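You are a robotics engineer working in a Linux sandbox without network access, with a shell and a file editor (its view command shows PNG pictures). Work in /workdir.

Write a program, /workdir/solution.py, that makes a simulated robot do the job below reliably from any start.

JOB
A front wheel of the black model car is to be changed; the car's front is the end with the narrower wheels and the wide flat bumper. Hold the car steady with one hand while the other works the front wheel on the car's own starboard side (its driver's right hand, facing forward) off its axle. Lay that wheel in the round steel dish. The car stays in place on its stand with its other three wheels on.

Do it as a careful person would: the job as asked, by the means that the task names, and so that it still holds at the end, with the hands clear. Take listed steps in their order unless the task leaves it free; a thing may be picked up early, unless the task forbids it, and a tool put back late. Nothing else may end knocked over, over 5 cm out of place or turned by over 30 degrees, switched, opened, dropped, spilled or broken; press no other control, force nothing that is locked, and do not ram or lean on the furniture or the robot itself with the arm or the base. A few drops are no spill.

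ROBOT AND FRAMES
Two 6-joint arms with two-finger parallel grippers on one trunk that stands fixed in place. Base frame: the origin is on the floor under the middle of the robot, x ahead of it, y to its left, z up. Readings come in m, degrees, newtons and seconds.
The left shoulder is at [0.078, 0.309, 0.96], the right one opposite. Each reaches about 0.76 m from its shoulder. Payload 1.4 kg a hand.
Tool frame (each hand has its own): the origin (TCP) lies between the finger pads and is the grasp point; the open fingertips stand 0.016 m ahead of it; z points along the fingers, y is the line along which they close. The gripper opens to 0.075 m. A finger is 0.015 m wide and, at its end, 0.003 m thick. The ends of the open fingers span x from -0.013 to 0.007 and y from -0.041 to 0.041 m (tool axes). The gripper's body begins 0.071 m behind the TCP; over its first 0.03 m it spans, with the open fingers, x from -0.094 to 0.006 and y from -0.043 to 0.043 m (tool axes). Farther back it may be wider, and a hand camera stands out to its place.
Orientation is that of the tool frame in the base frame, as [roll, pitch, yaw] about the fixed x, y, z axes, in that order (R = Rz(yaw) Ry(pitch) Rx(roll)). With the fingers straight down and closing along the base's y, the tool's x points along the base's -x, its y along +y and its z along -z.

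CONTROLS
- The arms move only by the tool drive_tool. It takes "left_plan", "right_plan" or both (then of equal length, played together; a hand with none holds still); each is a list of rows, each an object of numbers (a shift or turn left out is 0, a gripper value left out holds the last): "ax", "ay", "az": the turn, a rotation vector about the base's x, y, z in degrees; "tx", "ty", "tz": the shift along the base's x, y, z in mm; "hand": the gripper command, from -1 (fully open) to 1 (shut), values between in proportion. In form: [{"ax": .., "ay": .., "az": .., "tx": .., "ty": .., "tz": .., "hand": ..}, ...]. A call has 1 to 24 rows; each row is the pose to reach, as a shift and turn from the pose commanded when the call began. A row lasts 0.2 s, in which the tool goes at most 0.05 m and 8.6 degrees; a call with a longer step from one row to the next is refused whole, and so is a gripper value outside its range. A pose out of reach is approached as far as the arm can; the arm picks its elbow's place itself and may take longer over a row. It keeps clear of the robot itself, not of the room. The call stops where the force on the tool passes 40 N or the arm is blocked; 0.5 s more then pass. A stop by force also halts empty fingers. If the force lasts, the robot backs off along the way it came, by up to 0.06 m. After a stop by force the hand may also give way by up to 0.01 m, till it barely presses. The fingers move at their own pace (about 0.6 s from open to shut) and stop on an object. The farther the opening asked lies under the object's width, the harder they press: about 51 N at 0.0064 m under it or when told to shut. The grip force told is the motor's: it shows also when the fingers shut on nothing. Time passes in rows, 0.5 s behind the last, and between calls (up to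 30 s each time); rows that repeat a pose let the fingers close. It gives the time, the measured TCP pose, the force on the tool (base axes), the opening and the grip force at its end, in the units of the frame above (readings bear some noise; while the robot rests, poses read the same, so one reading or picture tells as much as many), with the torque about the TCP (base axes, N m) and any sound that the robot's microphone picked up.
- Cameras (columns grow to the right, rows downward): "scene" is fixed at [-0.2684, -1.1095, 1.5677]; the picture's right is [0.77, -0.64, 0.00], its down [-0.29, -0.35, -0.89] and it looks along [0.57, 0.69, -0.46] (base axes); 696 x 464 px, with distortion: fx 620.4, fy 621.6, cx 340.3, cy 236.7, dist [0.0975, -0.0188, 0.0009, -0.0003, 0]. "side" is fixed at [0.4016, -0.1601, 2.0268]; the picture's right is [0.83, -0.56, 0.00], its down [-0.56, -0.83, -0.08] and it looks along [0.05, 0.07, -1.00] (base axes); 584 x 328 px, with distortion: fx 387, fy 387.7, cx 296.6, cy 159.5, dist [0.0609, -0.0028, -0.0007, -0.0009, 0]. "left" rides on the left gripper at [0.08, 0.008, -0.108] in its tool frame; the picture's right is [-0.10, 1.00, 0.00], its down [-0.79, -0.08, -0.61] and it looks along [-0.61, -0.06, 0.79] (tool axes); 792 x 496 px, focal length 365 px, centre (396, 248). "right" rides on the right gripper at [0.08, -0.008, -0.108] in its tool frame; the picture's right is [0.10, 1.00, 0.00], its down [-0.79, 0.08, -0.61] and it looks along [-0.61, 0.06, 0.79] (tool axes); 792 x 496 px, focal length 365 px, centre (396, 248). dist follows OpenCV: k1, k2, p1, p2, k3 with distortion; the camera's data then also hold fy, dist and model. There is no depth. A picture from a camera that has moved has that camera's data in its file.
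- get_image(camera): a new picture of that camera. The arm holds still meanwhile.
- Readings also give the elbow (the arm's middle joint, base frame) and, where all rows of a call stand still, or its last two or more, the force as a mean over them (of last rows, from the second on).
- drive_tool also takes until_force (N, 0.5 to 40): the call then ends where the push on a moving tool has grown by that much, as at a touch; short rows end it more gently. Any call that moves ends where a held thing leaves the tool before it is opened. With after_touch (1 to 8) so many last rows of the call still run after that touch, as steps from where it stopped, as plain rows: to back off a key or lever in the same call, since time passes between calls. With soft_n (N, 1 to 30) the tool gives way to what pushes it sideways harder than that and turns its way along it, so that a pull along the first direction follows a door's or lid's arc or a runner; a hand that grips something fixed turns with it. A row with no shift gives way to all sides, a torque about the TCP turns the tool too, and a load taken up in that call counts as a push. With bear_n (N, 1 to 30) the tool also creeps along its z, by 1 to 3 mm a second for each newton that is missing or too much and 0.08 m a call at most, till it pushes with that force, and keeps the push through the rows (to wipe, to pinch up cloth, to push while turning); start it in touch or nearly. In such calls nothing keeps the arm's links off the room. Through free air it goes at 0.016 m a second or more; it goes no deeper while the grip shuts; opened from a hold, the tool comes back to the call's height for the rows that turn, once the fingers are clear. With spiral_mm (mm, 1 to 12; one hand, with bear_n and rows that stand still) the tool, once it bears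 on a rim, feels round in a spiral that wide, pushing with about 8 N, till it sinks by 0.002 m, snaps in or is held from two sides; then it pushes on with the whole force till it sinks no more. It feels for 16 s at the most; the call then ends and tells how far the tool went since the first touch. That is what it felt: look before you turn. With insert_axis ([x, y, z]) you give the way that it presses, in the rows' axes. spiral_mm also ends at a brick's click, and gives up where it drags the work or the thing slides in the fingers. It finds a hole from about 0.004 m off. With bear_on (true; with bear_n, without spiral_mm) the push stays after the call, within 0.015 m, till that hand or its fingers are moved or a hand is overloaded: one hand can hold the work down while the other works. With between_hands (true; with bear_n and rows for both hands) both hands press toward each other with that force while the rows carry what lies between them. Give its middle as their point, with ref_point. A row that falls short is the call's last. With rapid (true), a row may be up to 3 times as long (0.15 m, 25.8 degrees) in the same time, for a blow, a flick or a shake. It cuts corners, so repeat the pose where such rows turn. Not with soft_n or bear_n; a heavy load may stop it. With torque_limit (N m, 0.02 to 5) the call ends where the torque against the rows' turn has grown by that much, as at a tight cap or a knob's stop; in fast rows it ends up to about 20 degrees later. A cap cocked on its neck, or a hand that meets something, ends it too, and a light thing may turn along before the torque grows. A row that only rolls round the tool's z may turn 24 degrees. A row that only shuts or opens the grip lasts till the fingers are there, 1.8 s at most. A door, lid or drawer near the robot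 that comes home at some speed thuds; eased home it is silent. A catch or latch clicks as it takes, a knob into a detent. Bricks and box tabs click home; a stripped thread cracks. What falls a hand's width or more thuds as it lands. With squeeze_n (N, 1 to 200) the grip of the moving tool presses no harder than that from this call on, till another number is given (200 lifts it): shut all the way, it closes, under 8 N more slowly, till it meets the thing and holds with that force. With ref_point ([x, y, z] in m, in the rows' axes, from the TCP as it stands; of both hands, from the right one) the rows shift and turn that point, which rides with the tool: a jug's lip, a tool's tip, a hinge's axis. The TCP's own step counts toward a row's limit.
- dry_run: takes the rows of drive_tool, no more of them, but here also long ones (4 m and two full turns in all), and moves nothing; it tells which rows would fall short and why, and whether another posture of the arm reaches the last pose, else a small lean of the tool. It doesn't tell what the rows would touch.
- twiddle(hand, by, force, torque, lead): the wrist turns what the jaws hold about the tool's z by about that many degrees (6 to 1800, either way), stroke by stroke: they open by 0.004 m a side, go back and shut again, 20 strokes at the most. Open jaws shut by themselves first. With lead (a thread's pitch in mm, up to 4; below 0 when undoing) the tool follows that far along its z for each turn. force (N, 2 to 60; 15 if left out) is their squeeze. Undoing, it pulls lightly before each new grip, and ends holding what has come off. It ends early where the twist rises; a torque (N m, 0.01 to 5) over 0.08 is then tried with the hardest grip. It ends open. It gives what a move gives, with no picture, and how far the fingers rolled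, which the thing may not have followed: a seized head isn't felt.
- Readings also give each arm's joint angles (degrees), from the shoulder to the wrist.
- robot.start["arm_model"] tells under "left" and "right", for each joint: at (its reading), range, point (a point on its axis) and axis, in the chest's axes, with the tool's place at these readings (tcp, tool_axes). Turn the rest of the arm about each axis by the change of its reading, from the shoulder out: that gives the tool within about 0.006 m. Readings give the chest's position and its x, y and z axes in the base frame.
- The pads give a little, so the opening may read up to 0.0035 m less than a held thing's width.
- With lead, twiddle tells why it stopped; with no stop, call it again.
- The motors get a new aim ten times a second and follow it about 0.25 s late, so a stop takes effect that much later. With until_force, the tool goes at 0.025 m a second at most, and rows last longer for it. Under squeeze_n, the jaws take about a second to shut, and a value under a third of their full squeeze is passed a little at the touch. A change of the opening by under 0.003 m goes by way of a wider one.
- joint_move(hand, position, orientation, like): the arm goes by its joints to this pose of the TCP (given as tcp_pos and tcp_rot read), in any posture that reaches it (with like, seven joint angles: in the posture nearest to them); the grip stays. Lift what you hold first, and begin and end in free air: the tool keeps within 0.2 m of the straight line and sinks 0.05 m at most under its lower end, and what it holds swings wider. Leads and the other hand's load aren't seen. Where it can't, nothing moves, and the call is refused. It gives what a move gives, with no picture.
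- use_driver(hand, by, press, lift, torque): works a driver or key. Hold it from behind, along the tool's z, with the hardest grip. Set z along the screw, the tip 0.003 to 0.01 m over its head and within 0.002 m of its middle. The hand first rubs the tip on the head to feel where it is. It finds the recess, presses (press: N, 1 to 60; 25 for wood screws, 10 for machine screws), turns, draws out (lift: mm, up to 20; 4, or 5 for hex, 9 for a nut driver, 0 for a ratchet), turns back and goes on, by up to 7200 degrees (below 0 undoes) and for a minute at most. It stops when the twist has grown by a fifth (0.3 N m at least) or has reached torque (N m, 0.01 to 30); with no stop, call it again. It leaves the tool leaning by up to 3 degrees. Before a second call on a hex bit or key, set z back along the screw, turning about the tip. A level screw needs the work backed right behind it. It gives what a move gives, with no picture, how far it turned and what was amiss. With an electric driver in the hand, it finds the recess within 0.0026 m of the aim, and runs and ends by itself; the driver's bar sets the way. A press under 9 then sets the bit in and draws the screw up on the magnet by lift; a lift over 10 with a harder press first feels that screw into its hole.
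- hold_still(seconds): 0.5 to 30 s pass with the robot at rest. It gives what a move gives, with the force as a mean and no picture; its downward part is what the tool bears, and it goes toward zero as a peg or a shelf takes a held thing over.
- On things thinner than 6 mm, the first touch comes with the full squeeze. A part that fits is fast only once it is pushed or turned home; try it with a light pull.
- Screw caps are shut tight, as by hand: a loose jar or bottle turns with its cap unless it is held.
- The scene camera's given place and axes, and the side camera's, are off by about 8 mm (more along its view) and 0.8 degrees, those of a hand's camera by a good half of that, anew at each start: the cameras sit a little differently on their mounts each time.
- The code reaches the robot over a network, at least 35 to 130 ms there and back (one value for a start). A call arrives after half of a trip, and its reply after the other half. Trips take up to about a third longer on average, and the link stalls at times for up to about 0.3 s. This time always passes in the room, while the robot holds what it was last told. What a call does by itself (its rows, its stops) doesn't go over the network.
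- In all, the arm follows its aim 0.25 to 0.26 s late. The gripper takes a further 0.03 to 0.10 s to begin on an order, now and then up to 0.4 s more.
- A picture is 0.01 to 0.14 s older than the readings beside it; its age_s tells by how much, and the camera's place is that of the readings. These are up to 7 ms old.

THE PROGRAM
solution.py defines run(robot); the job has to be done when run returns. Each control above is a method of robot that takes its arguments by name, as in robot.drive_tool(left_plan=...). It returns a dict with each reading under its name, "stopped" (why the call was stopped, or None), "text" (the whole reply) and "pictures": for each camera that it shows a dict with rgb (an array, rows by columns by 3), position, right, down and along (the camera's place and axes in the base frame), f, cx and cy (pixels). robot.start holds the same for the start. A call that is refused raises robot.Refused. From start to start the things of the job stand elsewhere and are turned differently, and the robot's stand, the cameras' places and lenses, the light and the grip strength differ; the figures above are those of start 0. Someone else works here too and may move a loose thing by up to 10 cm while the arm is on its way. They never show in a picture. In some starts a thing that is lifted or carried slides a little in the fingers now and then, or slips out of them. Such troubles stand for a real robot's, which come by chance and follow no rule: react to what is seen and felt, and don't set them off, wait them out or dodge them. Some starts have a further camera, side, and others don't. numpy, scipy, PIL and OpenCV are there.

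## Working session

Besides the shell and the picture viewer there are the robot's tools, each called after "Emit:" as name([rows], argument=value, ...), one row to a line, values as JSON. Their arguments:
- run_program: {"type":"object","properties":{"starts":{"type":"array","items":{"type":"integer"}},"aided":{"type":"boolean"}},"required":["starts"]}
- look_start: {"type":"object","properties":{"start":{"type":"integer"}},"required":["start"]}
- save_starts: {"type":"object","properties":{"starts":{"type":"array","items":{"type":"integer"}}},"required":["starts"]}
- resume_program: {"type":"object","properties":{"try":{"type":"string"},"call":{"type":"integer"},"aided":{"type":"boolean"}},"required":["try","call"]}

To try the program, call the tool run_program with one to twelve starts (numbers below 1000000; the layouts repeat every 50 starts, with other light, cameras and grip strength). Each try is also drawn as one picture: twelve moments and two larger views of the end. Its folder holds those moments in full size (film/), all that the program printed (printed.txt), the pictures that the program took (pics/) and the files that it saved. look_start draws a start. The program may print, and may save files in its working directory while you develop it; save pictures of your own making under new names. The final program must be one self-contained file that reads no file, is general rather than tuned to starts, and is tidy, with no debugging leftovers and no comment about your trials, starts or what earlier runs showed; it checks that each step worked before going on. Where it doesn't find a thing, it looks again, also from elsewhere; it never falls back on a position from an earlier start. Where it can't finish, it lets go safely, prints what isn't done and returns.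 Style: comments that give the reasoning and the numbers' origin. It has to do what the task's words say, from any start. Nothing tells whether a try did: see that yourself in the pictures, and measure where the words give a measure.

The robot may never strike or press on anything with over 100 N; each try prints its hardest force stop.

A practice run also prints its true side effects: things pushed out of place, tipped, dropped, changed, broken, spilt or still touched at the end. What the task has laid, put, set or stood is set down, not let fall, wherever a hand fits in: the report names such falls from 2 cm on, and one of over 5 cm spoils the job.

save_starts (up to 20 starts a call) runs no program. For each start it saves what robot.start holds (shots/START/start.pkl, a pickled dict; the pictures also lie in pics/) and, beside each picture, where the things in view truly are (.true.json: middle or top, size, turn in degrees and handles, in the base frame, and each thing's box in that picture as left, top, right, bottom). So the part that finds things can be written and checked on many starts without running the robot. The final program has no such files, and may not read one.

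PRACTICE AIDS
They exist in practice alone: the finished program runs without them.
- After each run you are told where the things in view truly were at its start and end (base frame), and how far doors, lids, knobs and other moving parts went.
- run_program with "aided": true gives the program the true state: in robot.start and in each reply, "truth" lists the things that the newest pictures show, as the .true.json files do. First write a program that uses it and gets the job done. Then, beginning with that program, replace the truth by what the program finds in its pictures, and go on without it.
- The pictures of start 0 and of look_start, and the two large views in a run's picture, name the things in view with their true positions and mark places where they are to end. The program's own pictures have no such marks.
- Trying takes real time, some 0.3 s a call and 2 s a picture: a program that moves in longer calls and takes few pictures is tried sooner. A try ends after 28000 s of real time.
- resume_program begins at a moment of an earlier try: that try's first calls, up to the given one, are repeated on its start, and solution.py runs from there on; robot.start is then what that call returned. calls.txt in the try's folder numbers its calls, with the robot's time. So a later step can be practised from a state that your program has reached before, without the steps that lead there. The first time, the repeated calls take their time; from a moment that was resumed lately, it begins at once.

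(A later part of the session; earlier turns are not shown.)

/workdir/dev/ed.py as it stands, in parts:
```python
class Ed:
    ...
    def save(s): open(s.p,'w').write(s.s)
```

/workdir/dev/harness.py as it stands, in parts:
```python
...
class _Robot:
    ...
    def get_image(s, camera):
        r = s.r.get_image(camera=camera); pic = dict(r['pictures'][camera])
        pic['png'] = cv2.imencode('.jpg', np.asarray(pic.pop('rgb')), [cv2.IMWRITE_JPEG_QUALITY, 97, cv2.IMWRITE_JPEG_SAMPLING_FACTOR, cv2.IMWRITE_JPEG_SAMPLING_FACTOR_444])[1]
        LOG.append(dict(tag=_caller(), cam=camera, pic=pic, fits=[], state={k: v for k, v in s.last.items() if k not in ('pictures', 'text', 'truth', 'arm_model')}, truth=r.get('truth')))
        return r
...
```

View /workdir/pics/m505.png

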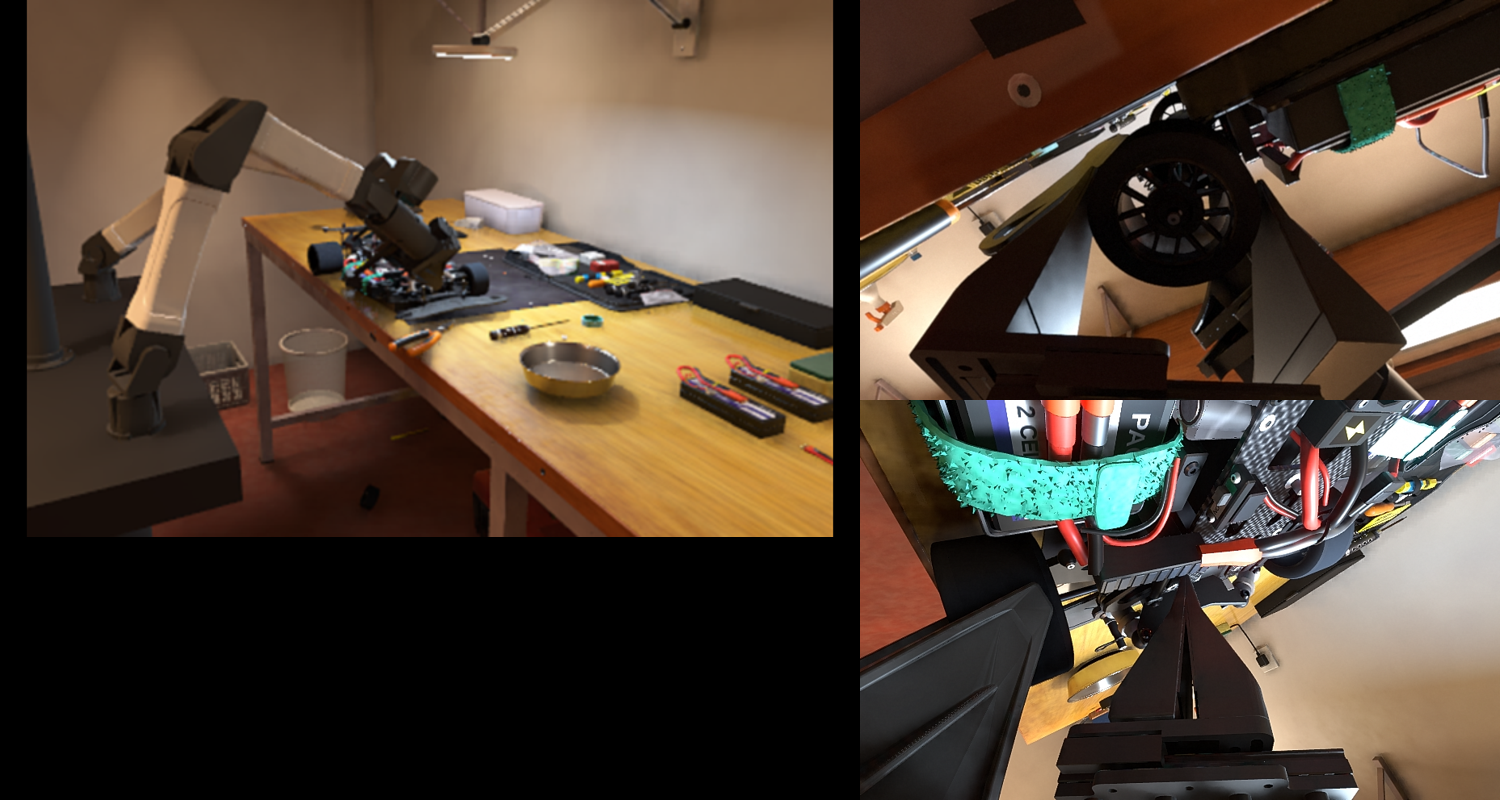

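Emit:
run_program(starts=[510,505], aided=true)

```text
start 510: the program ran to its end; ended at 95 s after 67 calls; force stops 0; side effects: none; picture: runs/069_start510/film.png
truly, at the start (base frame, m): model car middle [0.534, 0.019, 0.936], turned -90.0 degrees; right front axle middle [0.422, -0.097, 0.896], turned to -0.0 degrees (shut 0.0, open 360.0); steel parts dish middle [0.542, -0.512, 0.871], turned 51.0 degrees; front wheel middle [0.428, -0.097, 0.896], turned -86.0 degrees; red battery lead middle [0.444, -0.021, 0.908]; body clip middle [0.481, -0.146, 0.914], turned -65.0 degrees; black battery lead middle [0.45, -0.021, 0.909]; pliers middle [0.446, -0.227, 0.857], turned -153.0 degrees; right body post middle [0.485, -0.145, 0.909], turned to -0.0 degrees (shut -90.0, open 90.0); right front battery strap middle [0.449, -0.01, 0.895], turned -90.0 degrees; right battery plug middle [0.444, 0.01, 0.907], turned 4.0 degrees; rear wheel middle [0.412, 0.194, 0.901], turned -86.0 degrees; pliers handle middle [0.439, -0.258, 0.858], turned to 0.0 degrees (shut 0.0, open 32.0); pack A connector middle [0.443, 0.034, 0.907], turned to -0.0 degrees (shut 0.0, open 40.0); car power switch middle [0.49, -0.013, 0.915], slid to 0.0 (shut 0.0, open 0.004); battery pack middle [0.438, 0.048, 0.9], turned -86.0 degrees
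truly, at the end (base frame, m): model car middle [0.535, 0.019, 0.936], turned -90.0 degrees; right front axle middle [0.423, -0.098, 0.896], turned to 1.5 degrees (shut 0.0, open 360.0); steel parts dish middle [0.542, -0.512, 0.871], turned 51.0 degrees; rear wheel middle [0.412, 0.193, 0.901], turned -86.0 degrees; spur gear middle [0.468, 0.151, 0.906], turned to -3.0 degrees (shut 0.0, open 360.0); pinion gear middle [0.474, 0.117, 0.91], turned to 8.5 degrees (shut 0.0, open 360.0); right rear battery strap middle [0.443, 0.082, 0.896], turned -90.0 degrees; pack A connector middle [0.443, 0.034, 0.907], turned to -0.0 degrees (shut 0.0, open 40.0); battery pack middle [0.439, 0.047, 0.9], turned -86.0 degrees; right battery plug middle [0.445, 0.009, 0.907], turned 4.0 degrees; right front battery strap middle [0.449, -0.011, 0.895], turned -90.0 degrees; red battery lead middle [0.445, -0.022, 0.907]; black battery lead middle [0.451, -0.022, 0.909]; cooling fan middle [0.523, 0.035, 0.916], turned to -0.0 degrees (shut 0.0, open 360.0); car power switch middle [0.491, -0.014, 0.915], slid to 0.0 (shut 0.0, open 0.004); pliers handle middle [0.439, -0.258, 0.858], turned to 0.0 degrees (shut 0.0, open 32.0)
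truly, parts that move: right front axle turns from 0 (shut) to 360 (open) degrees: -0 at the start, -0 to 1.5 on the way, 1.5 at the end; right body post turns from -90 (shut) to 90 (open) degrees: -0 at the start, -0 to -0 on the way, -0 at the end; pliers handle turns from 0 (shut) to 32 (open) degrees: 0 at the start, 0 to 0 on the way, 0 at the end; pack A connector turns from 0 (shut) to 40 (open) degrees: -0 at the start, -0 to -0 on the way, -0 at the end; car power switch slides from 0 (shut) to 4 (open) mm: 0 at the start, 0 to 0 on the way, 0 at the end; spur gear turns from 0 (shut) to 360 (open) degrees: 0 at the start, -3 to 0 on the way, -3 at the end; pinion gear turns from 0 (shut) to 360 (open) degrees: -0 at the start, -0 to 8.5 on the way, 8.5 at the end; cooling fan turns from 0 (shut) to 360 (open) degrees: 0 at the start, 0 to 0 on the way, -0 at the end
The starboard front wheel is off the car and lies in the dish.

start 505: the program ran to its end; ended at 499 s after 216 calls; force stops 0; side effects: wheel front right on the floor; picture: runs/069_start505/film.png
truly, at the start (base frame, m): model car middle [0.634, 0.069, 0.936], turned -90.0 degrees; steel parts dish middle [0.66, -0.441, 0.871], turned -100.0 degrees; pliers middle [0.546, -0.177, 0.857], turned -153.0 degrees; front wheel middle [0.528, -0.047, 0.896], turned -86.0 degrees; pliers handle middle [0.539, -0.208, 0.858], turned to 0.0 degrees (shut 0.0, open 32.0); body clip middle [0.581, -0.096, 0.914], turned -65.0 degrees; right body post middle [0.585, -0.095, 0.909], turned to -0.0 degrees (shut -90.0, open 90.0); red battery lead middle [0.544, 0.029, 0.908]; black battery lead middle [0.55, 0.029, 0.909]; right front battery strap middle [0.549,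 0.04, 0.895], turned -90.0 degrees; rear wheel middle [0.512, 0.244, 0.901], turned -86.0 degrees; right battery plug middle [0.544, 0.06, 0.907], turned 3.0 degrees; pack A connector middle [0.543, 0.084, 0.907], turned to -0.0 degrees (shut 0.0, open 40.0); battery pack middle [0.538, 0.098, 0.9], turned -87.0 degrees; body clip middle [0.674, -0.087, 0.914], turned -144.0 degrees; left body post middle [0.676, -0.091, 0.909], turned to -0.0 degrees (shut -90.0, open 90.0)
truly, at the end (base frame, m): model car middle [0.635, 0.069, 0.936], turned -90.0 degrees; right front axle middle [0.523, -0.049, 0.896], turned to 1.5 degrees (shut 0.0, open 360.0); steel parts dish middle [0.66, -0.441, 0.871], turned -100.0 degrees; right rear axle middle [0.508, 0.242, 0.901], turned to 1.5 degrees (shut 0.0, open 360.0); rear wheel middle [0.512, 0.243, 0.901], turned -86.0 degrees; right rear battery strap middle [0.543, 0.131, 0.896], turned -90.0 degrees; pack A connector middle [0.543, 0.083, 0.907], turned to -0.0 degrees (shut 0.0, open 40.0); right battery plug middle [0.545, 0.059, 0.907], turned 4.0 degrees; pinion gear middle [0.574, 0.167, 0.91], turned to 8.7 degrees (shut 0.0, open 360.0); spur gear middle [0.568, 0.2, 0.906], turned to -3.0 degrees (shut 0.0, open 360.0); battery pack middle [0.538, 0.097, 0.9], turned -86.0 degrees; red battery lead middle [0.545, 0.028, 0.907]; right front battery strap middle [0.549, 0.039, 0.895], turned -90.0 degrees; black battery lead middle [0.551, 0.028, 0.909]; cooling fan middle [0.622, 0.085, 0.916], turned to 0.0 degrees (shut 0.0, open 360.0); right steering knuckle middle [0.535, -0.048, 0.896], turned to -0.4 degrees (shut -14.0, open 14.0)
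truly, parts that move: pliers handle turns from 0 (shut) to 32 (open) degrees: 0 at the start, 0 to 0 on the way, 0 at the end; right body post turns from -90 (shut) to 90 (open) degrees: -0 at the start, -0 to -0 on the way, 0 at the end; pack A connector turns from 0 (shut) to 40 (open) degrees: -0 at the start, -0 to -0 on the way, -0 at the end; left body post turns from -90 (shut) to 90 (open) degrees: -0 at the start, -0 to -0 on the way, 0 at the end; spur gear turns from 0 (shut) to 360 (open) degrees: 0 at the start, -3 to 0 on the way, -3 at the end; pinion gear turns from 0 (shut) to 360 (open) degrees: -0 at the start, -0 to 8.7 on the way, 8.7 at the end; right steering knuckle turns from -14 (shut) to 14 (open) degrees: 0 at the start, -0.4 to 0 on the way, -0.4 at the end; right rear axle turns from 0 (shut) to 360 (open) degrees: -0 at the start, -0 to 1.5 on the way, 1.5 at the end
!! 61.3 right take_over_bench/travel [] stopped in row 7 (right hand): the held thing left the tool; the commanded pose is now the measured one thud, thud
Setback: the right arm was stopped: stopped in row 7 (right hand): the held thing left the tool; the commanded pose is now the measured one.
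!! 63.1 right withdraw/grip [] None thud
Setback: the wheel is not to be seen.
Setback: the wheel is not to be seen.
Setback: the wheel is not to be seen.
Setback: the wheel is not to be seen.
Setback: the wheel is not to be seen.
Setback: the wheel is not to be seen.
Not done: the wheel is off the car, but not in the dish.
```

```bash
cd /workdir && grep -n "" runs/069_start505/notes.txt | sed -n 36,60p | cut -c1-260; echo; grep -n "grip_wheel/grip\|pull_wheel\|take_over" runs/069_start510/notes.txt | cut -c1-260; sed -n 44,54p runs/069_start505/calls.txt; ls runs/069_start505/film
```

```text
36:44.5 r grip_wheel/settle/travel d[0, -19, 29] -> [0.4863, -0.0617, 0.9315] F[3.1, 3.7, -2.5] w0.0749 q[34, 18, 0, 136, -51, 114, 40] 
37:45.3 r grip_wheel/settle/nudge d[-2, -2, 4] -> [0.4843, -0.0651, 0.9347] F[2.0, 2.4, -2.8] w0.0749 q[34, 17, 0, 136, -50, 114, 40] 
38:46.7 r grip_wheel/sight/settle/travel d[35, 9, -9] -> [0.5151, -0.0577, 0.9292] F[-3.6, -1.1, 1.4] w0.0749 q[32, 23, 0, 130, -50, 112, 40] 
39:47.5 r grip_wheel/sight/settle/nudge d[3, 1, -2] -> [0.5172, -0.0566, 0.9266] F[-5.0, -1.8, 0.7] w0.0749 q[32, 24, 0, 129, -50, 112, 40] 
40:48.3 r grip_wheel/sight/settle/nudge d[1, 0, 0] -> [0.518, -0.0562, 0.9263] F[-3.1, -1.5, 1.8] w0.0749 q[32, 24, 0, 129, -50, 112, 40] 
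41:    #10 grip_wheel/sight WHEEL [ 0.529  -0.0468  0.9122] 0.66 d[ 0. -1.  0.] r[0.8 0.4 4.2]
42:49.8 r grip_wheel/travel d[1, 17, -19] -> [0.5213, -0.0415, 0.9077] F[-1.2, -2.6, 2.6] w0.0749 q[34, 29, 0, 127, -52, 113, 40] 
43:50.6 r grip_wheel/sight/settle/travel d[-2, -2, 0] -> [0.5211, -0.0413, 0.909] F[1.9, -1.0, 3.6] w0.0749 q[34, 29, 0, 127, -53, 113, 40] 
44:51.4 r grip_wheel/sight/settle/nudge d[-1, -2, -1] -> [0.5203, -0.0437, 0.9082] F[1.9, 0.7, 1.7] w0.0749 q[34, 29, 0, 128, -54, 113, 40] 
45:    #11 grip_wheel/sight WHEEL [ 0.5288 -0.0469  0.9123] 0.65 d[-0. -0.  0.] r[-0.3  0.6  4.5]
46:53.1 r grip_wheel/grip d[0, 0, 0] -> [0.5196, -0.0438, 0.908] F[1.3, -0.6, 0.3] w0.0692 q[34, 29, 0, 128, -54, 114, 40] 
47:54.5 l press_deck/press d[-1, 14, -41] -> [0.5958, -0.0175, 0.9277] F[-3.4, -0.2, 17.3] w0.0000 q[34, 55, 0, 45, 38, 93, -36] 
48:55.4 r pull_wheel/nudge d[-5, 0, 0] -> [0.5194, -0.0437, 0.9083] F[8.6, 3.7, 0.9] w0.0692 q[34, 29, 0, 128, -54, 114, 40]  L[0.5957, -0.0176, 0.9276]
49:56.2 r pull_wheel/nudge d[-5, 0, 0] -> [0.5129, -0.0435, 0.9069] F[3.3, 1.0, 0.4] w0.0692 q[34, 28, 0, 130, -56, 114, 40] pop L[0.596, -0.0177, 0.9274]
50:57.4 l press d[-7, -10, 28] -> [0.5953, -0.0191, 0.929] F[4.2, -3.9, 10.9] w0.0000 q[34, 55, 0, 45, 38, 93, -36] 
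51:59.2 r take_over_bench/travel d[-40, -2, 4] -> [0.4687, -0.0471, 0.9003] F[2.5, 0.9, 0.1] w0.0692 q[38, 23, 0, 138, -57, 118, 41]  L[0.5946, -0.0202, 0.9292]
52:61.3 r take_over_bench/travel d[139, -183, 59] -> [0.5678, -0.1783, 0.9609] F[2.8, 0.0, -0.2] w0.0000 q[10, 20, 0, 100, 8, 89, 40] thud, thud L[0.5992, -0.0216, 0.9349]
53:!! [] stopped in row 7 (right hand): the held thing left the tool; the commanded pose is now the measured one
54:63.1 r withdraw/grip d[0, 0, 0] -> [0.567, -0.1777, 0.9605] F[2.3, -0.9, -0.7] w0.0749 q[10, 20, 0, 100, 8, 89, 40] thud
55:!! [] None
56:64.6 l withdraw/back_out/travel d[-14, 12, 56] -> [0.5805, -0.009, 0.9724] F[-6.5, 3.5, -3.1] w0.0000 q[34, 51, 0, 42, 46, 92, -36] 
57:66.3 l withdraw/back_out/travel d[-34, 36, 83] -> [0.5477, 0.024, 1.0586] F[7.1, -4.6, 3.2] w0.0000 q[32, 42, 0, 38, 59, 91, -37] 
58:69.0 l withdraw/stand_by/travel d[-218, 136, 51] -> [0.3313, 0.1616, 1.1213] F[1.9, -1.7, 2.5] w0.0000 q[29, -1, 0, 73, 80, 98, 15] 
59:72.2 r wheel_in_dish/find_dish/stand_by/travel d[-237, -222, 149] -> [0.3316, -0.3987, 1.1075] F[0.8, 0.9, -2.8] w0.0749 q[-22, -4, 0, 80, 79, 82, -16] 
60:    #13 wheel_in_dish/find_dish DISH [ 0.66   -0.4465  0.9193] 0.87 d[ 59. -24.  -1.] r[ 0.1 -2.   0. ]

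45:52.2 r grip_wheel/grip d[0, 0, 0] -> [0.4272, -0.0941, 0.8951] F[1.4, 1.3, 1.9] w0.0689 q[35, 18, 0, 154, -70, 114, 40] 
47:54.4 r pull_wheel/nudge d[-5, 0, 0] -> [0.4267, -0.0936, 0.8952] F[7.4, 3.8, -0.5] w0.0689 q[35, 18, 0, 154, -70, 114, 40]  L[0.4892, -0.075, 0.9315]
48:55.2 r pull_wheel/nudge d[-5, 0, 0] -> [0.4177, -0.095, 0.8938] F[3.2, -0.3, 0.0] w0.0689 q[36, 17, 0, 156, -72, 114, 40] pop L[0.4894, -0.075, 0.9313]
50:57.9 r take_over_bench/travel d[-37, -2, 4] -> [0.377, -0.0966, 0.8908] F[2.7, 1.3, 0.1] w0.0689 q[41, 12, 0, 164, -72, 119, 41]  L[0.4876, -0.0765, 0.9328]
51:61.2 r take_over_bench/travel d[142, -182, 54] -> [0.5194, -0.275, 0.9545] F[-8.5, 2.2, -4.3] w0.0689 q[-2, 48, 0, 42, 82, 82, 32]  L[0.4878, -0.0765, 0.9328]
44 56.2 s drive_tool
45 57.4 s drive_tool
46 59.2 s drive_tool
47 61.3 s drive_tool
48 63.1 s drive_tool
49 64.6 s drive_tool
50 66.3 s drive_tool
51 69.0 s drive_tool
52 72.2 s drive_tool
53 72.3 s get_image
54 74.0 s drive_tool
00_0s.png
01_25s.png
02_42s.png
03_65s.png
04_101s.png
05_127s.png
06_172s.png
07_212s.png
08_275s.png
09_352s.png
10_421s.png
11_499s.png
```

```bash
cd /workdir && cat > solution.py <<'E'
import cv2, numpy as np
def run(robot):
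    s = robot.start
    print({k: s[k] for k in s if k.startswith('right_')})
    for cam in ('right', 'left'):
        r = robot.get_image(camera=cam)
        cv2.imwrite('grip_%s.png' % cam, np.asarray(r['pictures'][cam]['rgb'])[..., ::-1])
        print([(x['name'], x['centre']) for x in r.get('truth', []) if 'front wheel' in x['name'] or 'front axle' in x['name']])
E
```

```text
(no output)
```

Emit:
resume_program(try="069_start505", call=46, aided=true)

```text
start 505: the program ran to its end; ended at 59 s after 2 calls; force stops 0; side effects: car is still touched; wheel front right is still touched; picture: runs/070_start505/film.png
truly, at the start (base frame, m): model car middle [0.634, 0.069, 0.936], turned -90.0 degrees; steel parts dish middle [0.66, -0.441, 0.871], turned -100.0 degrees; pliers middle [0.546, -0.177, 0.857], turned -153.0 degrees; front wheel middle [0.528, -0.047, 0.896], turned -86.0 degrees; pliers handle middle [0.539, -0.208, 0.858], turned to 0.0 degrees (shut 0.0, open 32.0); body clip middle [0.581, -0.096, 0.914], turned -65.0 degrees; right body post middle [0.585, -0.095, 0.909], turned to -0.0 degrees (shut -90.0, open 90.0); red battery lead middle [0.544, 0.029, 0.908]; black battery lead middle [0.55, 0.029, 0.909]; right front battery strap middle [0.549, 0.04, 0.895], turned -90.0 degrees; rear wheel middle [0.512, 0.244, 0.901], turned -86.0 degrees; right battery plug middle [0.544, 0.06, 0.907], turned 3.0 degrees; pack A connector middle [0.543, 0.084, 0.907], turned to -0.0 degrees (shut 0.0, open 40.0); battery pack middle [0.538, 0.098, 0.9], turned -87.0 degrees; body clip middle [0.674, -0.087, 0.914], turned -144.0 degrees; left body post middle [0.676, -0.091, 0.909], turned to -0.0 degrees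 (shut -90.0, open 90.0)
truly, at the end (base frame, m): model car middle [0.635, 0.069, 0.936], turned -90.0 degrees; right front axle middle [0.523, -0.048, 0.896], turned to 1.5 degrees (shut 0.0, open 360.0); steel parts dish middle [0.66, -0.441, 0.871], turned -100.0 degrees; front wheel middle [0.478, -0.052, 0.889], turned -86.0 degrees; car power switch middle [0.59, 0.036, 0.915], slid to 0.0 (shut 0.0, open 0.004); right steering knuckle middle [0.535, -0.048, 0.896], turned to -0.4 degrees (shut -14.0, open 14.0); black battery lead middle [0.551, 0.028, 0.909]; red battery lead middle [0.545, 0.028, 0.907]; right front battery strap middle [0.549, 0.039, 0.895], turned -90.0 degrees; right body post middle [0.587, -0.096, 0.909], turned to 0.0 degrees (shut -90.0, open 90.0); body clip middle [0.582, -0.097, 0.914], turned -65.0 degrees; right battery plug middle [0.545, 0.059, 0.907], turned 4.0 degrees; body clip middle [0.675, -0.087, 0.914], turned -144.0 degrees; cooling fan middle [0.622, 0.085, 0.916], turned to 0.0 degrees (shut 0.0, open 360.0); car stand middle [0.622, 0.068, 0.863], turned -90.0 degrees; left body post middle [0.677, -0.091, 0.909], turned to 0.0 degrees (shut -90.0, open 90.0)
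truly, parts that move: pliers handle turns from 0 (shut) to 32 (open) degrees: 0 at the start, 0 to 0 on the way, 0 at the end; right body post turns from -90 (shut) to 90 (open) degrees: -0 at the start, -0 to -0 on the way, 0 at the end; pack A connector turns from 0 (shut) to 40 (open) degrees: -0 at the start, -0 to -0 on the way, -0 at the end; left body post turns from -90 (shut) to 90 (open) degrees: -0 at the start, -0 to -0 on the way, 0 at the end; spur gear turns from 0 (shut) to 360 (open) degrees: 0 at the start, 0 to 0 on the way, 0 at the end; pinion gear turns from 0 (shut) to 360 (open) degrees: -0 at the start, -0 to -0 on the way, -0 at the end; cooling fan turns from 0 (shut) to 360 (open) degrees: 0 at the start, 0 to 0 on the way, 0 at the end; left steering knuckle turns from -14 (shut) to 14 (open) degrees: 0 at the start, -0.4 to 0 on the way, -0.4 at the end
{'right_tcp_pos': [0.4685, -0.0471, 0.9005], 'right_tcp_rot': [111.9, 54.2, 117.6], 'right_contact_force': [3.5, 0.4, -0.2], 'right_torque': [-0.06, 0.09, 0.1], 'right_width': 0.0692, 'right_gripper_force': 55.5, 'right_joint angles': [38.0, 22.9, 0.0, 138.3, -56.8, 117.7, 40.6], 'right_elbow': [0.1569, -0.225, 1.2031]}
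[('right front axle', [0.523, -0.048, 0.896]), ('front wheel', [0.478, -0.052, 0.889])]
[('right front axle', [0.523, -0.048, 0.896]), ('front wheel', [0.478, -0.052, 0.889])]
```

```bash
cd /workdir && cp dev/main.py solution.py && python - <<'E'
from PIL import Image
W=Image.new('RGB',(1584,496))
for i,c in enumerate(('right','left')):
    W.paste(Image.open('runs/070_start505/grip_%s.png'%c).convert('RGB').point(lambda v:255*(v/255)**0.6),(792*i,0))
W.save('pics/m505b.png')
E
```

```text
(no output)
```

View /workdir/pics/m505b.png

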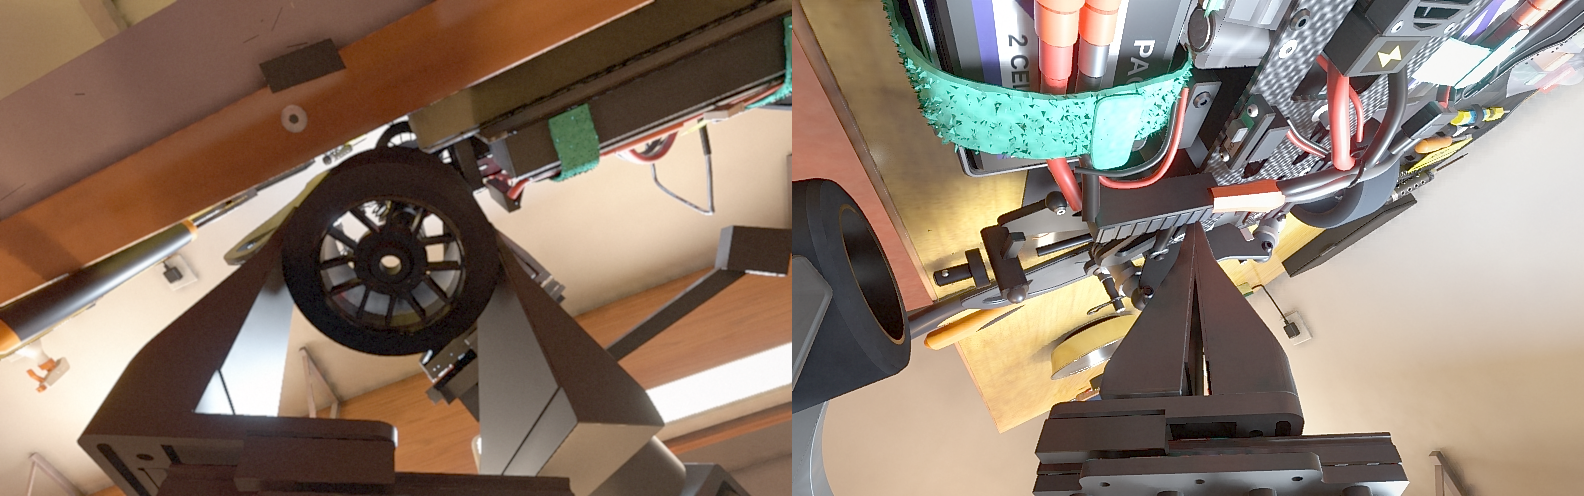

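```bash
cd /workdir && cmp dev/main.py solution.py && grep -c -i "truth\|pickle\|imwrite" solution.py; python -m pyflakes solution.py 2>&1 | head
```

```text
0
python3.13: No module named pyflakes
```

Emit:
run_program(starts=[516,517,518,519,520,521,522,523,524,525,526,527], aided=false)

```text
start 516: the program ran to its end; ended at 95 s after 70 calls; force stops 0; side effects: none; picture: runs/071_start516/film.png
truly, at the start (base frame, m): model car middle [0.584, 0.069, 0.936], turned -90.0 degrees; steel parts dish middle [0.523, -0.449, 0.871], turned -83.0 degrees; right rear battery strap middle [0.493, 0.133, 0.896], turned -90.0 degrees; rear wheel middle [0.462, 0.244, 0.901], turned -86.0 degrees; pack A connector middle [0.493, 0.084, 0.907], turned to -0.0 degrees (shut 0.0, open 40.0); right battery plug middle [0.494, 0.06, 0.907], turned 3.0 degrees; battery pack middle [0.488, 0.098, 0.9], turned -87.0 degrees; pliers middle [0.496, -0.177, 0.857], turned -153.0 degrees; front wheel middle [0.478, -0.047, 0.896], turned -86.0 degrees; red battery lead middle [0.494, 0.029, 0.908]; pinion gear middle [0.523, 0.168, 0.91], turned to -0.0 degrees (shut 0.0, open 360.0); right front battery strap middle [0.499, 0.04, 0.895], turned -90.0 degrees; black battery lead middle [0.5, 0.029, 0.909]; spur gear middle [0.518, 0.201, 0.906], turned to 0.0 degrees (shut 0.0, open 360.0); pliers handle middle [0.489, -0.208, 0.858], turned to 0.0 degrees (shut 0.0, open 32.0); body clip middle [0.531, -0.096, 0.914], turned -65.0 degrees
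truly, at the end (base frame, m): model car middle [0.585, 0.069, 0.936], turned -90.0 degrees; right front axle middle [0.473, -0.048, 0.896], turned to 2.9 degrees (shut 0.0, open 360.0); steel parts dish middle [0.523, -0.449, 0.871], turned -83.0 degrees; rear wheel middle [0.462, 0.243, 0.901], turned -86.0 degrees; right rear battery strap middle [0.493, 0.132, 0.896], turned -90.0 degrees; pack A connector middle [0.493, 0.084, 0.907], turned to -0.0 degrees (shut 0.0, open 40.0); pinion gear middle [0.524, 0.167, 0.91], turned to 17.0 degrees (shut 0.0, open 360.0); right battery plug middle [0.495, 0.059, 0.907], turned 4.0 degrees; spur gear middle [0.518, 0.201, 0.906], turned to -5.9 degrees (shut 0.0, open 360.0); battery pack middle [0.488, 0.097, 0.9], turned -86.0 degrees; red battery lead middle [0.495, 0.028, 0.908]; black battery lead middle [0.501, 0.028, 0.909]; right front battery strap middle [0.499, 0.039, 0.895], turned -90.0 degrees; front wheel middle [0.523, -0.447, 0.881], turned -171.0 degrees; car power switch middle [0.54, 0.036, 0.915], slid to 0.0 (shut 0.0, open 0.004); cooling fan middle [0.572, 0.085, 0.916], turned to -0.0 degrees (shut 0.0, open 360.0)
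truly, parts that move: pack A connector turns from 0 (shut) to 40 (open) degrees: -0 at the start, -0 to -0 on the way, -0 at the end; pinion gear turns from 0 (shut) to 360 (open) degrees: -0 at the start, -0 to 17 on the way, 17 at the end; spur gear turns from 0 (shut) to 360 (open) degrees: 0 at the start, -5.9 to 0 on the way, -5.9 at the end; pliers handle turns from 0 (shut) to 32 (open) degrees: 0 at the start, 0 to 0 on the way, 0 at the end; right body post turns from -90 (shut) to 90 (open) degrees: -0 at the start, -0 to -0 on the way, -0 at the end; right front axle turns from 0 (shut) to 360 (open) degrees: -0 at the start, -0 to 3 on the way, 2.9 at the end; right rear axle turns from 0 (shut) to 360 (open) degrees: -0 at the start, -0 to -0 on the way, -0 at the end; car power switch slides from 0 (shut) to 4 (open) mm: 0 at the start, 0 to 0 on the way, 0 at the end
The starboard front wheel is off the car and lies in the dish.

start 517: the program ran to its end; ended at 93 s after 69 calls; force stops 0; side effects: none; picture: runs/071_start517/film.png
truly, at the start (base frame, m): model car middle [0.584, 0.069, 0.936], turned -90.0 degrees; steel parts dish middle [0.688, -0.385, 0.871], turned -72.0 degrees; right rear battery strap middle [0.493, 0.133, 0.896], turned -90.0 degrees; rear wheel middle [0.462, 0.244, 0.901], turned -86.0 degrees; pack A connector middle [0.493, 0.084, 0.907], turned to -0.0 degrees (shut 0.0, open 40.0); right battery plug middle [0.494, 0.06, 0.907], turned 3.0 degrees; battery pack middle [0.488, 0.098, 0.9], turned -87.0 degrees; pliers middle [0.496, -0.177, 0.857], turned -153.0 degrees; front wheel middle [0.478, -0.047, 0.896], turned -86.0 degrees; red battery lead middle [0.494, 0.029, 0.908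]; pinion gear middle [0.523, 0.168, 0.91], turned to -0.0 degrees (shut 0.0, open 360.0); right front battery strap middle [0.499, 0.04, 0.895], turned -90.0 degrees; spur gear middle [0.518, 0.201, 0.906], turned to 0.0 degrees (shut 0.0, open 360.0); black battery lead middle [0.5, 0.029, 0.909]; pliers handle middle [0.489, -0.208, 0.858], turned to 0.0 degrees (shut 0.0, open 32.0); body clip middle [0.531, -0.096, 0.914], turned -65.0 degrees
truly, at the end (base frame, m): model car middle [0.585, 0.069, 0.936], turned -90.0 degrees; right front axle middle [0.473, -0.049, 0.896], turned to 0.3 degrees (shut 0.0, open 360.0); steel parts dish middle [0.688, -0.386, 0.871], turned -73.0 degrees; rear wheel middle [0.462, 0.243, 0.901], turned -86.0 degrees; right rear battery strap middle [0.493, 0.132, 0.896], turned -90.0 degrees; pack A connector middle [0.493, 0.083, 0.907], turned to -0.0 degrees (shut 0.0, open 40.0); pinion gear middle [0.524, 0.167, 0.91], turned to 1.6 degrees (shut 0.0, open 360.0); spur gear middle [0.518, 0.2, 0.906], turned to -0.5 degrees (shut 0.0, open 360.0); right battery plug middle [0.495, 0.059, 0.907], turned 4.0 degrees; battery pack middle [0.489, 0.097, 0.9], turned -86.0 degrees; red battery lead middle [0.495, 0.028, 0.908]; right front battery strap middle [0.5, 0.039, 0.895], turned -90.0 degrees; black battery lead middle [0.501, 0.028, 0.909]; car power switch middle [0.541, 0.036, 0.915], slid to 0.0 (shut 0.0, open 0.004); right steering knuckle middle [0.485, -0.048, 0.896], turned to -0.2 degrees (shut -14.0, open 14.0); pliers handle middle [0.489, -0.208, 0.858], turned to 0.0 degrees (shut 0.0, open 32.0)
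truly, parts that move: pack A connector turns from 0 (shut) to 40 (open) degrees: -0 at the start, -0 to -0 on the way, -0 at the end; pinion gear turns from 0 (shut) to 360 (open) degrees: -0 at the start, -0 to 1.6 on the way, 1.6 at the end; spur gear turns from 0 (shut) to 360 (open) degrees: 0 at the start, -0.5 to 0 on the way, -0.5 at the end; pliers handle turns from 0 (shut) to 32 (open) degrees: 0 at the start, 0 to 0 on the way, 0 at the end; right body post turns from -90 (shut) to 90 (open) degrees: -0 at the start, -0 to -0 on the way, 0 at the end; right front axle turns from 0 (shut) to 360 (open) degrees: -0 at the start, -0 to 0.3 on the way, 0.3 at the end; right rear axle turns from 0 (shut) to 360 (open) degrees: -0 at the start, -0 to -0 on the way, -0 at the end; car power switch slides from 0 (shut) to 4 (open) mm: 0 at the start, 0 to 0 on the way, 0 at the end
The starboard front wheel is off the car and lies in the dish.

start 518: the program ran to its end; ended at 106 s after 78 calls; force stops 0; side effects: none; picture: runs/071_start518/film.png
truly, at the start (base frame, m): model car middle [0.584, 0.119, 0.936], turned -90.0 degrees; right front axle middle [0.472, 0.003, 0.896], turned to -0.0 degrees (shut 0.0, open 360.0); steel parts dish middle [0.607, -0.353, 0.871], turned -156.0 degrees; pack A connector middle [0.493, 0.134, 0.907], turned to -0.0 degrees (shut 0.0, open 40.0); right rear battery strap middle [0.493, 0.183, 0.896], turned -90.0 degrees; right battery plug middle [0.494, 0.11, 0.907], turned 3.0 degrees; battery pack middle [0.488, 0.148, 0.9], turned -87.0 degrees; red battery lead middle [0.494, 0.079, 0.908]; right front battery strap middle [0.499, 0.09, 0.895], turned -90.0 degrees; rear wheel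 middle [0.462, 0.294, 0.901], turned -86.0 degrees; black battery lead middle [0.5, 0.079, 0.909]; front wheel middle [0.478, 0.003, 0.896], turned -86.0 degrees; right steering knuckle middle [0.484, 0.003, 0.896], turned to 0.0 degrees (shut -14.0, open 14.0); pinion gear middle [0.523, 0.218, 0.91], turned to -0.0 degrees (shut 0.0, open 360.0); spur gear middle [0.518, 0.251, 0.906], turned to 0.0 degrees (shut 0.0, open 360.0); pliers middle [0.496, -0.127, 0.857], turned -153.0 degrees
truly, at the end (base frame, m): model car middle [0.586, 0.119, 0.936], turned -90.0 degrees; right front axle middle [0.474, 0.001, 0.896], turned to 0.1 degrees (shut 0.0, open 360.0); steel parts dish middle [0.607, -0.353, 0.871], turned -156.0 degrees; pack A connector middle [0.494, 0.133, 0.907], turned to -0.0 degrees (shut 0.0, open 40.0); right rear battery strap middle [0.494, 0.181, 0.896], turned -90.0 degrees; red battery lead middle [0.496, 0.077, 0.907]; black battery lead middle [0.502, 0.077, 0.909]; right front battery strap middle [0.5, 0.088, 0.895], turned -90.0 degrees; battery pack middle [0.489, 0.147, 0.9], turned -86.0 degrees; rear wheel middle [0.462, 0.292, 0.901], turned -86.0 degrees; pinion gear middle [0.524, 0.217, 0.91], turned to 0.5 degrees (shut 0.0, open 360.0); car power switch middle [0.541, 0.086, 0.915], slid to 0.0 (shut 0.0, open 0.004); spur gear middle [0.518, 0.25, 0.906], turned to -0.2 degrees (shut 0.0, open 360.0); right steering knuckle middle [0.486, 0.002, 0.896], turned to -0.8 degrees (shut -14.0, open 14.0); body clip middle [0.533, -0.047, 0.914], turned -65.0 degrees; right body post middle [0.538, -0.046, 0.909], turned to -0.0 degrees (shut -90.0, open 90.0)
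truly, parts that move: right front axle turns from 0 (shut) to 360 (open) degrees: -0 at the start, -0 to 0.1 on the way, 0.1 at the end; pack A connector turns from 0 (shut) to 40 (open) degrees: -0 at the start, -0 to -0 on the way, -0 at the end; right steering knuckle turns from -14 (shut) to 14 (open) degrees: 0 at the start, -0.8 to 0 on the way, -0.8 at the end; pinion gear turns from 0 (shut) to 360 (open) degrees: -0 at the start, -0 to 0.5 on the way, 0.5 at the end; spur gear turns from 0 (shut) to 360 (open) degrees: 0 at the start, -0.2 to 0 on the way, -0.2 at the end; right body post turns from -90 (shut) to 90 (open) degrees: -0 at the start, -0 to -0 on the way, -0 at the end; pliers handle turns from 0 (shut) to 32 (open) degrees: 0 at the start, 0 to 0 on the way, 0 at the end; right rear axle turns from 0 (shut) to 360 (open) degrees: -0 at the start, -0 to -0 on the way, -0 at the end
The starboard front wheel is off the car and lies in the dish.

start 519: the program ran to its end; ended at 97 s after 71 calls; force stops 0; side effects: none; picture: runs/071_start519/film.png
truly, at the start (base frame, m): model car middle [0.584, 0.069, 0.936], turned -90.0 degrees; right front axle middle [0.472, -0.047, 0.896], turned to -0.0 degrees (shut 0.0, open 360.0); steel parts dish middle [0.578, -0.362, 0.871], turned 90.0 degrees; front wheel middle [0.478, -0.047, 0.896], turned -86.0 degrees; right steering knuckle middle [0.484, -0.047, 0.896], turned to 0.0 degrees (shut -14.0, open 14.0); pliers middle [0.496, -0.177, 0.857], turned -153.0 degrees; body clip middle [0.531, -0.096, 0.914], turned -65.0 degrees; red battery lead middle [0.494, 0.029, 0.908]; black battery lead middle [0.5, 0.029, 0.909]; right body post middle [0.535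, -0.095, 0.909], turned to -0.0 degrees (shut -90.0, open 90.0); pliers handle middle [0.489, -0.208, 0.858], turned to 0.0 degrees (shut 0.0, open 32.0); right front battery strap middle [0.499, 0.04, 0.895], turned -90.0 degrees; right battery plug middle [0.494, 0.06, 0.907], turned 3.0 degrees; right rear axle middle [0.458, 0.244, 0.901], turned to -0.0 degrees (shut 0.0, open 360.0); rear wheel middle [0.462, 0.244, 0.901], turned -86.0 degrees; pack A connector middle [0.493, 0.084, 0.907], turned to -0.0 degrees (shut 0.0, open 40.0)
truly, at the end (base frame, m): model car middle [0.585, 0.069, 0.936], turned -90.0 degrees; right front axle middle [0.473, -0.048, 0.896], turned to 0.3 degrees (shut 0.0, open 360.0); steel parts dish middle [0.578, -0.362, 0.871], turned 90.0 degrees; rear wheel middle [0.462, 0.243, 0.901], turned -86.0 degrees; right rear battery strap middle [0.493, 0.132, 0.896], turned -90.0 degrees; pack A connector middle [0.493, 0.084, 0.907], turned to -0.0 degrees (shut 0.0, open 40.0); pinion gear middle [0.524, 0.167, 0.91], turned to 1.7 degrees (shut 0.0, open 360.0); spur gear middle [0.518, 0.201, 0.906], turned to -0.6 degrees (shut 0.0, open 360.0); right battery plug middle [0.495, 0.059, 0.907], turned 4.0 degrees; battery pack middle [0.489, 0.097, 0.9], turned -86.0 degrees; red battery lead middle [0.495, 0.028, 0.907]; right front battery strap middle [0.499, 0.039, 0.895], turned -90.0 degrees; black battery lead middle [0.501, 0.028, 0.909]; car power switch middle [0.541, 0.036, 0.915], slid to 0.0 (shut 0.0, open 0.004); cooling fan middle [0.573, 0.085, 0.916], turned to -0.0 degrees (shut 0.0, open 360.0); right steering knuckle middle [0.485, -0.048, 0.896], turned to -0.5 degrees (shut -14.0, open 14.0)
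truly, parts that move: right front axle turns from 0 (shut) to 360 (open) degrees: -0 at the start, -0 to 0.5 on the way, 0.3 at the end; right steering knuckle turns from -14 (shut) to 14 (open) degrees: 0 at the start, -0.5 to 0 on the way, -0.5 at the end; right body post turns from -90 (shut) to 90 (open) degrees: -0 at the start, -0 to -0 on the way, -0 at the end; pliers handle turns from 0 (shut) to 32 (open) degrees: 0 at the start, 0 to 0 on the way, 0 at the end; right rear axle turns from 0 (shut) to 360 (open) degrees: -0 at the start, -0 to -0 on the way, -0 at the end; pack A connector turns from 0 (shut) to 40 (open) degrees: -0 at the start, -0 to -0 on the way, -0 at the end; spur gear turns from 0 (shut) to 360 (open) degrees: 0 at the start, -0.6 to 0 on the way, -0.6 at the end; pinion gear turns from 0 (shut) to 360 (open) degrees: -0 at the start, -0 to 1.7 on the way, 1.7 at the end
The starboard front wheel is off the car and lies in the dish.

start 520: the program ran to its end; ended at 96 s after 70 calls; force stops 0; side effects: none; picture: runs/071_start520/film.png
truly, at the start (base frame, m): model car middle [0.534, 0.069, 0.936], turned -90.0 degrees; steel parts dish middle [0.518, -0.363, 0.871], turned -111.0 degrees; front wheel middle [0.428, -0.047, 0.896], turned -86.0 degrees; body clip middle [0.481, -0.096, 0.914], turned -65.0 degrees; pliers middle [0.446, -0.177, 0.857], turned -153.0 degrees; right body post middle [0.485, -0.095, 0.909], turned to -0.0 degrees (shut -90.0, open 90.0); pliers handle middle [0.439, -0.208, 0.858], turned to 0.0 degrees (shut 0.0, open 32.0); right front battery strap middle [0.449, 0.04, 0.895], turned -90.0 degrees; right battery plug middle [0.444, 0.06, 0.907], turned 3.0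 degrees; pack A connector middle [0.443, 0.084, 0.907], turned to -0.0 degrees (shut 0.0, open 40.0); body clip middle [0.574, -0.087, 0.914], turned -144.0 degrees; battery pack middle [0.438, 0.098, 0.9], turned -87.0 degrees; left body post middle [0.576, -0.091, 0.909], turned to -0.0 degrees (shut -90.0, open 90.0); rear wheel middle [0.412, 0.244, 0.901], turned -86.0 degrees; right rear battery strap middle [0.443, 0.133, 0.896], turned -90.0 degrees; cooling fan middle [0.522, 0.086, 0.916], turned to 0.0 degrees (shut 0.0, open 360.0)
truly, at the end (base frame, m): model car middle [0.535, 0.069, 0.936], turned -90.0 degrees; right front axle middle [0.423, -0.048, 0.896], turned to 5.2 degrees (shut 0.0, open 360.0); steel parts dish middle [0.518, -0.363, 0.871], turned -111.0 degrees; right rear battery strap middle [0.443, 0.131, 0.896], turned -90.0 degrees; pack A connector middle [0.443, 0.083, 0.907], turned to -0.0 degrees (shut 0.0, open 40.0); rear wheel middle [0.412, 0.243, 0.901], turned -86.0 degrees; pinion gear middle [0.474, 0.167, 0.91], turned to 30.1 degrees (shut 0.0, open 360.0); right battery plug middle [0.445, 0.058, 0.907], turned 4.0 degrees; spur gear middle [0.468, 0.2, 0.906], turned to -10.4 degrees (shut 0.0, open 360.0); battery pack middle [0.439, 0.097, 0.9], turned -86.0 degrees; red battery lead middle [0.445, 0.028, 0.908]; black battery lead middle [0.451, 0.028, 0.909]; right front battery strap middle [0.449, 0.039, 0.895], turned -90.0 degrees; car power switch middle [0.49, 0.036, 0.915], slid to 0.0 (shut 0.0, open 0.004); cooling fan middle [0.523, 0.085, 0.916], turned to 0.0 degrees (shut 0.0, open 360.0); front wheel middle [0.516, -0.359, 0.881], turned -161.0 degrees
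truly, parts that move: right body post turns from -90 (shut) to 90 (open) degrees: -0 at the start, -0 to -0 on the way, -0 at the end; pliers handle turns from 0 (shut) to 32 (open) degrees: 0 at the start, 0 to 0 on the way, 0 at the end; pack A connector turns from 0 (shut) to 40 (open) degrees: -0 at the start, -0 to -0 on the way, -0 at the end; left body post turns from -90 (shut) to 90 (open) degrees: -0 at the start, -0 to -0 on the way, 0 at the end; cooling fan turns from 0 (shut) to 360 (open) degrees: 0 at the start, 0 to 0 on the way, 0 at the end; spur gear turns from 0 (shut) to 360 (open) degrees: 0 at the start, -10.4 to 0 on the way, -10.4 at the end; pinion gear turns from 0 (shut) to 360 (open) degrees: -0 at the start, -0 to 30.1 on the way, 30.1 at the end; car power switch slides from 0 (shut) to 4 (open) mm: 0 at the start, 0 to 0 on the way, 0 at the end
The starboard front wheel is off the car and lies in the dish.

start 521: the program ran to its end; ended at 91 s after 69 calls; force stops 0; side effects: none; picture: runs/071_start521/film.png
truly, at the start (base frame, m): model car middle [0.634, 0.119, 0.936], turned -90.0 degrees; right front axle middle [0.522, 0.002, 0.896], turned to -0.0 degrees (shut 0.0, open 360.0); steel parts dish middle [0.567, -0.425, 0.871], turned 19.0 degrees; right rear axle middle [0.508, 0.294, 0.901], turned to -0.0 degrees (shut 0.0, open 360.0); rear wheel middle [0.512, 0.294, 0.901], turned -86.0 degrees; right rear battery strap middle [0.543, 0.183, 0.896], turned -90.0 degrees; pack A connector middle [0.543, 0.134, 0.907], turned to -0.0 degrees (shut 0.0, open 40.0); right battery plug middle [0.544, 0.11, 0.907], turned 3.0 degrees; battery pack middle [0.538, 0.148, 0.9], turned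 -87.0 degrees; red battery lead middle [0.544, 0.079, 0.908]; front wheel middle [0.528, 0.003, 0.896], turned -86.0 degrees; right front battery strap middle [0.549, 0.09, 0.895], turned -90.0 degrees; black battery lead middle [0.55, 0.079, 0.909]; right steering knuckle middle [0.534, 0.003, 0.896], turned to 0.0 degrees (shut -14.0, open 14.0); pliers middle [0.546, -0.127, 0.857], turned -153.0 degrees; pinion gear middle [0.573, 0.218, 0.91], turned to -0.0 degrees (shut 0.0, open 360.0)
truly, at the end (base frame, m): model car middle [0.635, 0.119, 0.936], turned -90.0 degrees; right front axle middle [0.523, 0.002, 0.896], turned to 7.3 degrees (shut 0.0, open 360.0); steel parts dish middle [0.567, -0.425, 0.871], turned 19.0 degrees; pack A connector middle [0.543, 0.134, 0.907], turned to -0.0 degrees (shut 0.0, open 40.0); right rear battery strap middle [0.543, 0.182, 0.896], turned -90.0 degrees; right battery plug middle [0.545, 0.109, 0.907], turned 4.0 degrees; red battery lead middle [0.545, 0.078, 0.907]; rear wheel middle [0.512, 0.293, 0.901], turned -86.0 degrees; battery pack middle [0.538, 0.147, 0.9], turned -86.0 degrees; black battery lead middle [0.551, 0.078, 0.909]; right front battery strap middle [0.549, 0.089, 0.895], turned -90.0 degrees; pinion gear middle [0.574, 0.217, 0.91], turned to 42.3 degrees (shut 0.0, open 360.0); spur gear middle [0.568, 0.251, 0.906], turned to -14.6 degrees (shut 0.0, open 360.0); front wheel middle [0.57, -0.424, 0.881], turned -175.0 degrees; car power switch middle [0.59, 0.086, 0.915], slid to 0.0 (shut 0.0, open 0.004); right steering knuckle middle [0.534, 0.002, 0.896], turned to -0.2 degrees (shut -14.0, open 14.0)
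truly, parts that move: right front axle turns from 0 (shut) to 360 (open) degrees: -0 at the start, -0 to 7.5 on the way, 7.3 at the end; right rear axle turns from 0 (shut) to 360 (open) degrees: -0 at the start, -0 to -0 on the way, -0 at the end; pack A connector turns from 0 (shut) to 40 (open) degrees: -0 at the start, -0 to -0 on the way, -0 at the end; right steering knuckle turns from -14 (shut) to 14 (open) degrees: 0 at the start, -0.2 to 0 on the way, -0.2 at the end; pinion gear turns from 0 (shut) to 360 (open) degrees: -0 at the start, -0 to 42.3 on the way, 42.3 at the end; spur gear turns from 0 (shut) to 360 (open) degrees: 0 at the start, -14.6 to 0 on the way, -14.6 at the end; pliers handle turns from 0 (shut) to 32 (open) degrees: 0 at the start, 0 to 0 on the way, 0 at the end; car power switch slides from 0 (shut) to 4 (open) mm: 0 at the start, 0 to 0 on the way, 0 at the end
The starboard front wheel is off the car and lies in the dish.

start 522: the program ran to its end; ended at 98 s after 77 calls; force stops 0; side effects: none; picture: runs/071_start522/film.png
truly, at the start (base frame, m): model car middle [0.584, 0.019, 0.936], turned -90.0 degrees; right front axle middle [0.472, -0.097, 0.896], turned to -0.0 degrees (shut 0.0, open 360.0); steel parts dish middle [0.553, -0.465, 0.871], turned -29.0 degrees; front wheel middle [0.478, -0.097, 0.896], turned -86.0 degrees; right steering knuckle middle [0.484, -0.097, 0.896], turned to 0.0 degrees (shut -14.0, open 14.0); pliers middle [0.496, -0.227, 0.857], turned -153.0 degrees; body clip middle [0.531, -0.146, 0.914], turned -65.0 degrees; pliers handle middle [0.489, -0.258, 0.858], turned to 0.0 degrees (shut 0.0, open 32.0); right body post middle [0.535, -0.145,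 0.909], turned to -0.0 degrees (shut -90.0, open 90.0); red battery lead middle [0.494, -0.021, 0.908]; right front battery strap middle [0.499, -0.01, 0.895], turned -90.0 degrees; right battery plug middle [0.494, 0.01, 0.907], turned 3.0 degrees; pack A connector middle [0.493, 0.034, 0.907], turned to -0.0 degrees (shut 0.0, open 40.0); rear wheel middle [0.462, 0.194, 0.901], turned -86.0 degrees; battery pack middle [0.488, 0.048, 0.9], turned -87.0 degrees; right rear battery strap middle [0.493, 0.083, 0.896], turned -90.0 degrees
truly, at the end (base frame, m): model car middle [0.585, 0.018, 0.936], turned -90.0 degrees; right front axle middle [0.474, -0.099, 0.896], turned to 3.7 degrees (shut 0.0, open 360.0); steel parts dish middle [0.553, -0.465, 0.871], turned -29.0 degrees; rear wheel middle [0.462, 0.192, 0.901], turned -86.0 degrees; right rear battery strap middle [0.493, 0.081, 0.896], turned -90.0 degrees; spur gear middle [0.518, 0.15, 0.906], turned to -7.5 degrees (shut 0.0, open 360.0); pinion gear middle [0.524, 0.117, 0.91], turned to 21.6 degrees (shut 0.0, open 360.0); pack A connector middle [0.494, 0.033, 0.907], turned to -0.0 degrees (shut 0.0, open 40.0); battery pack middle [0.489, 0.047, 0.9], turned -86.0 degrees; right battery plug middle [0.495, 0.008, 0.907], turned 4.0 degrees; red battery lead middle [0.495, -0.023, 0.907]; right front battery strap middle [0.5, -0.012, 0.895], turned -90.0 degrees; black battery lead middle [0.501, -0.023, 0.909]; front wheel middle [0.554, -0.462, 0.881], turned 175.0 degrees; pliers handle middle [0.489, -0.258, 0.858], turned to 0.0 degrees (shut 0.0, open 32.0); car power switch middle [0.541, -0.014, 0.915], slid to 0.0 (shut 0.0, open 0.004)
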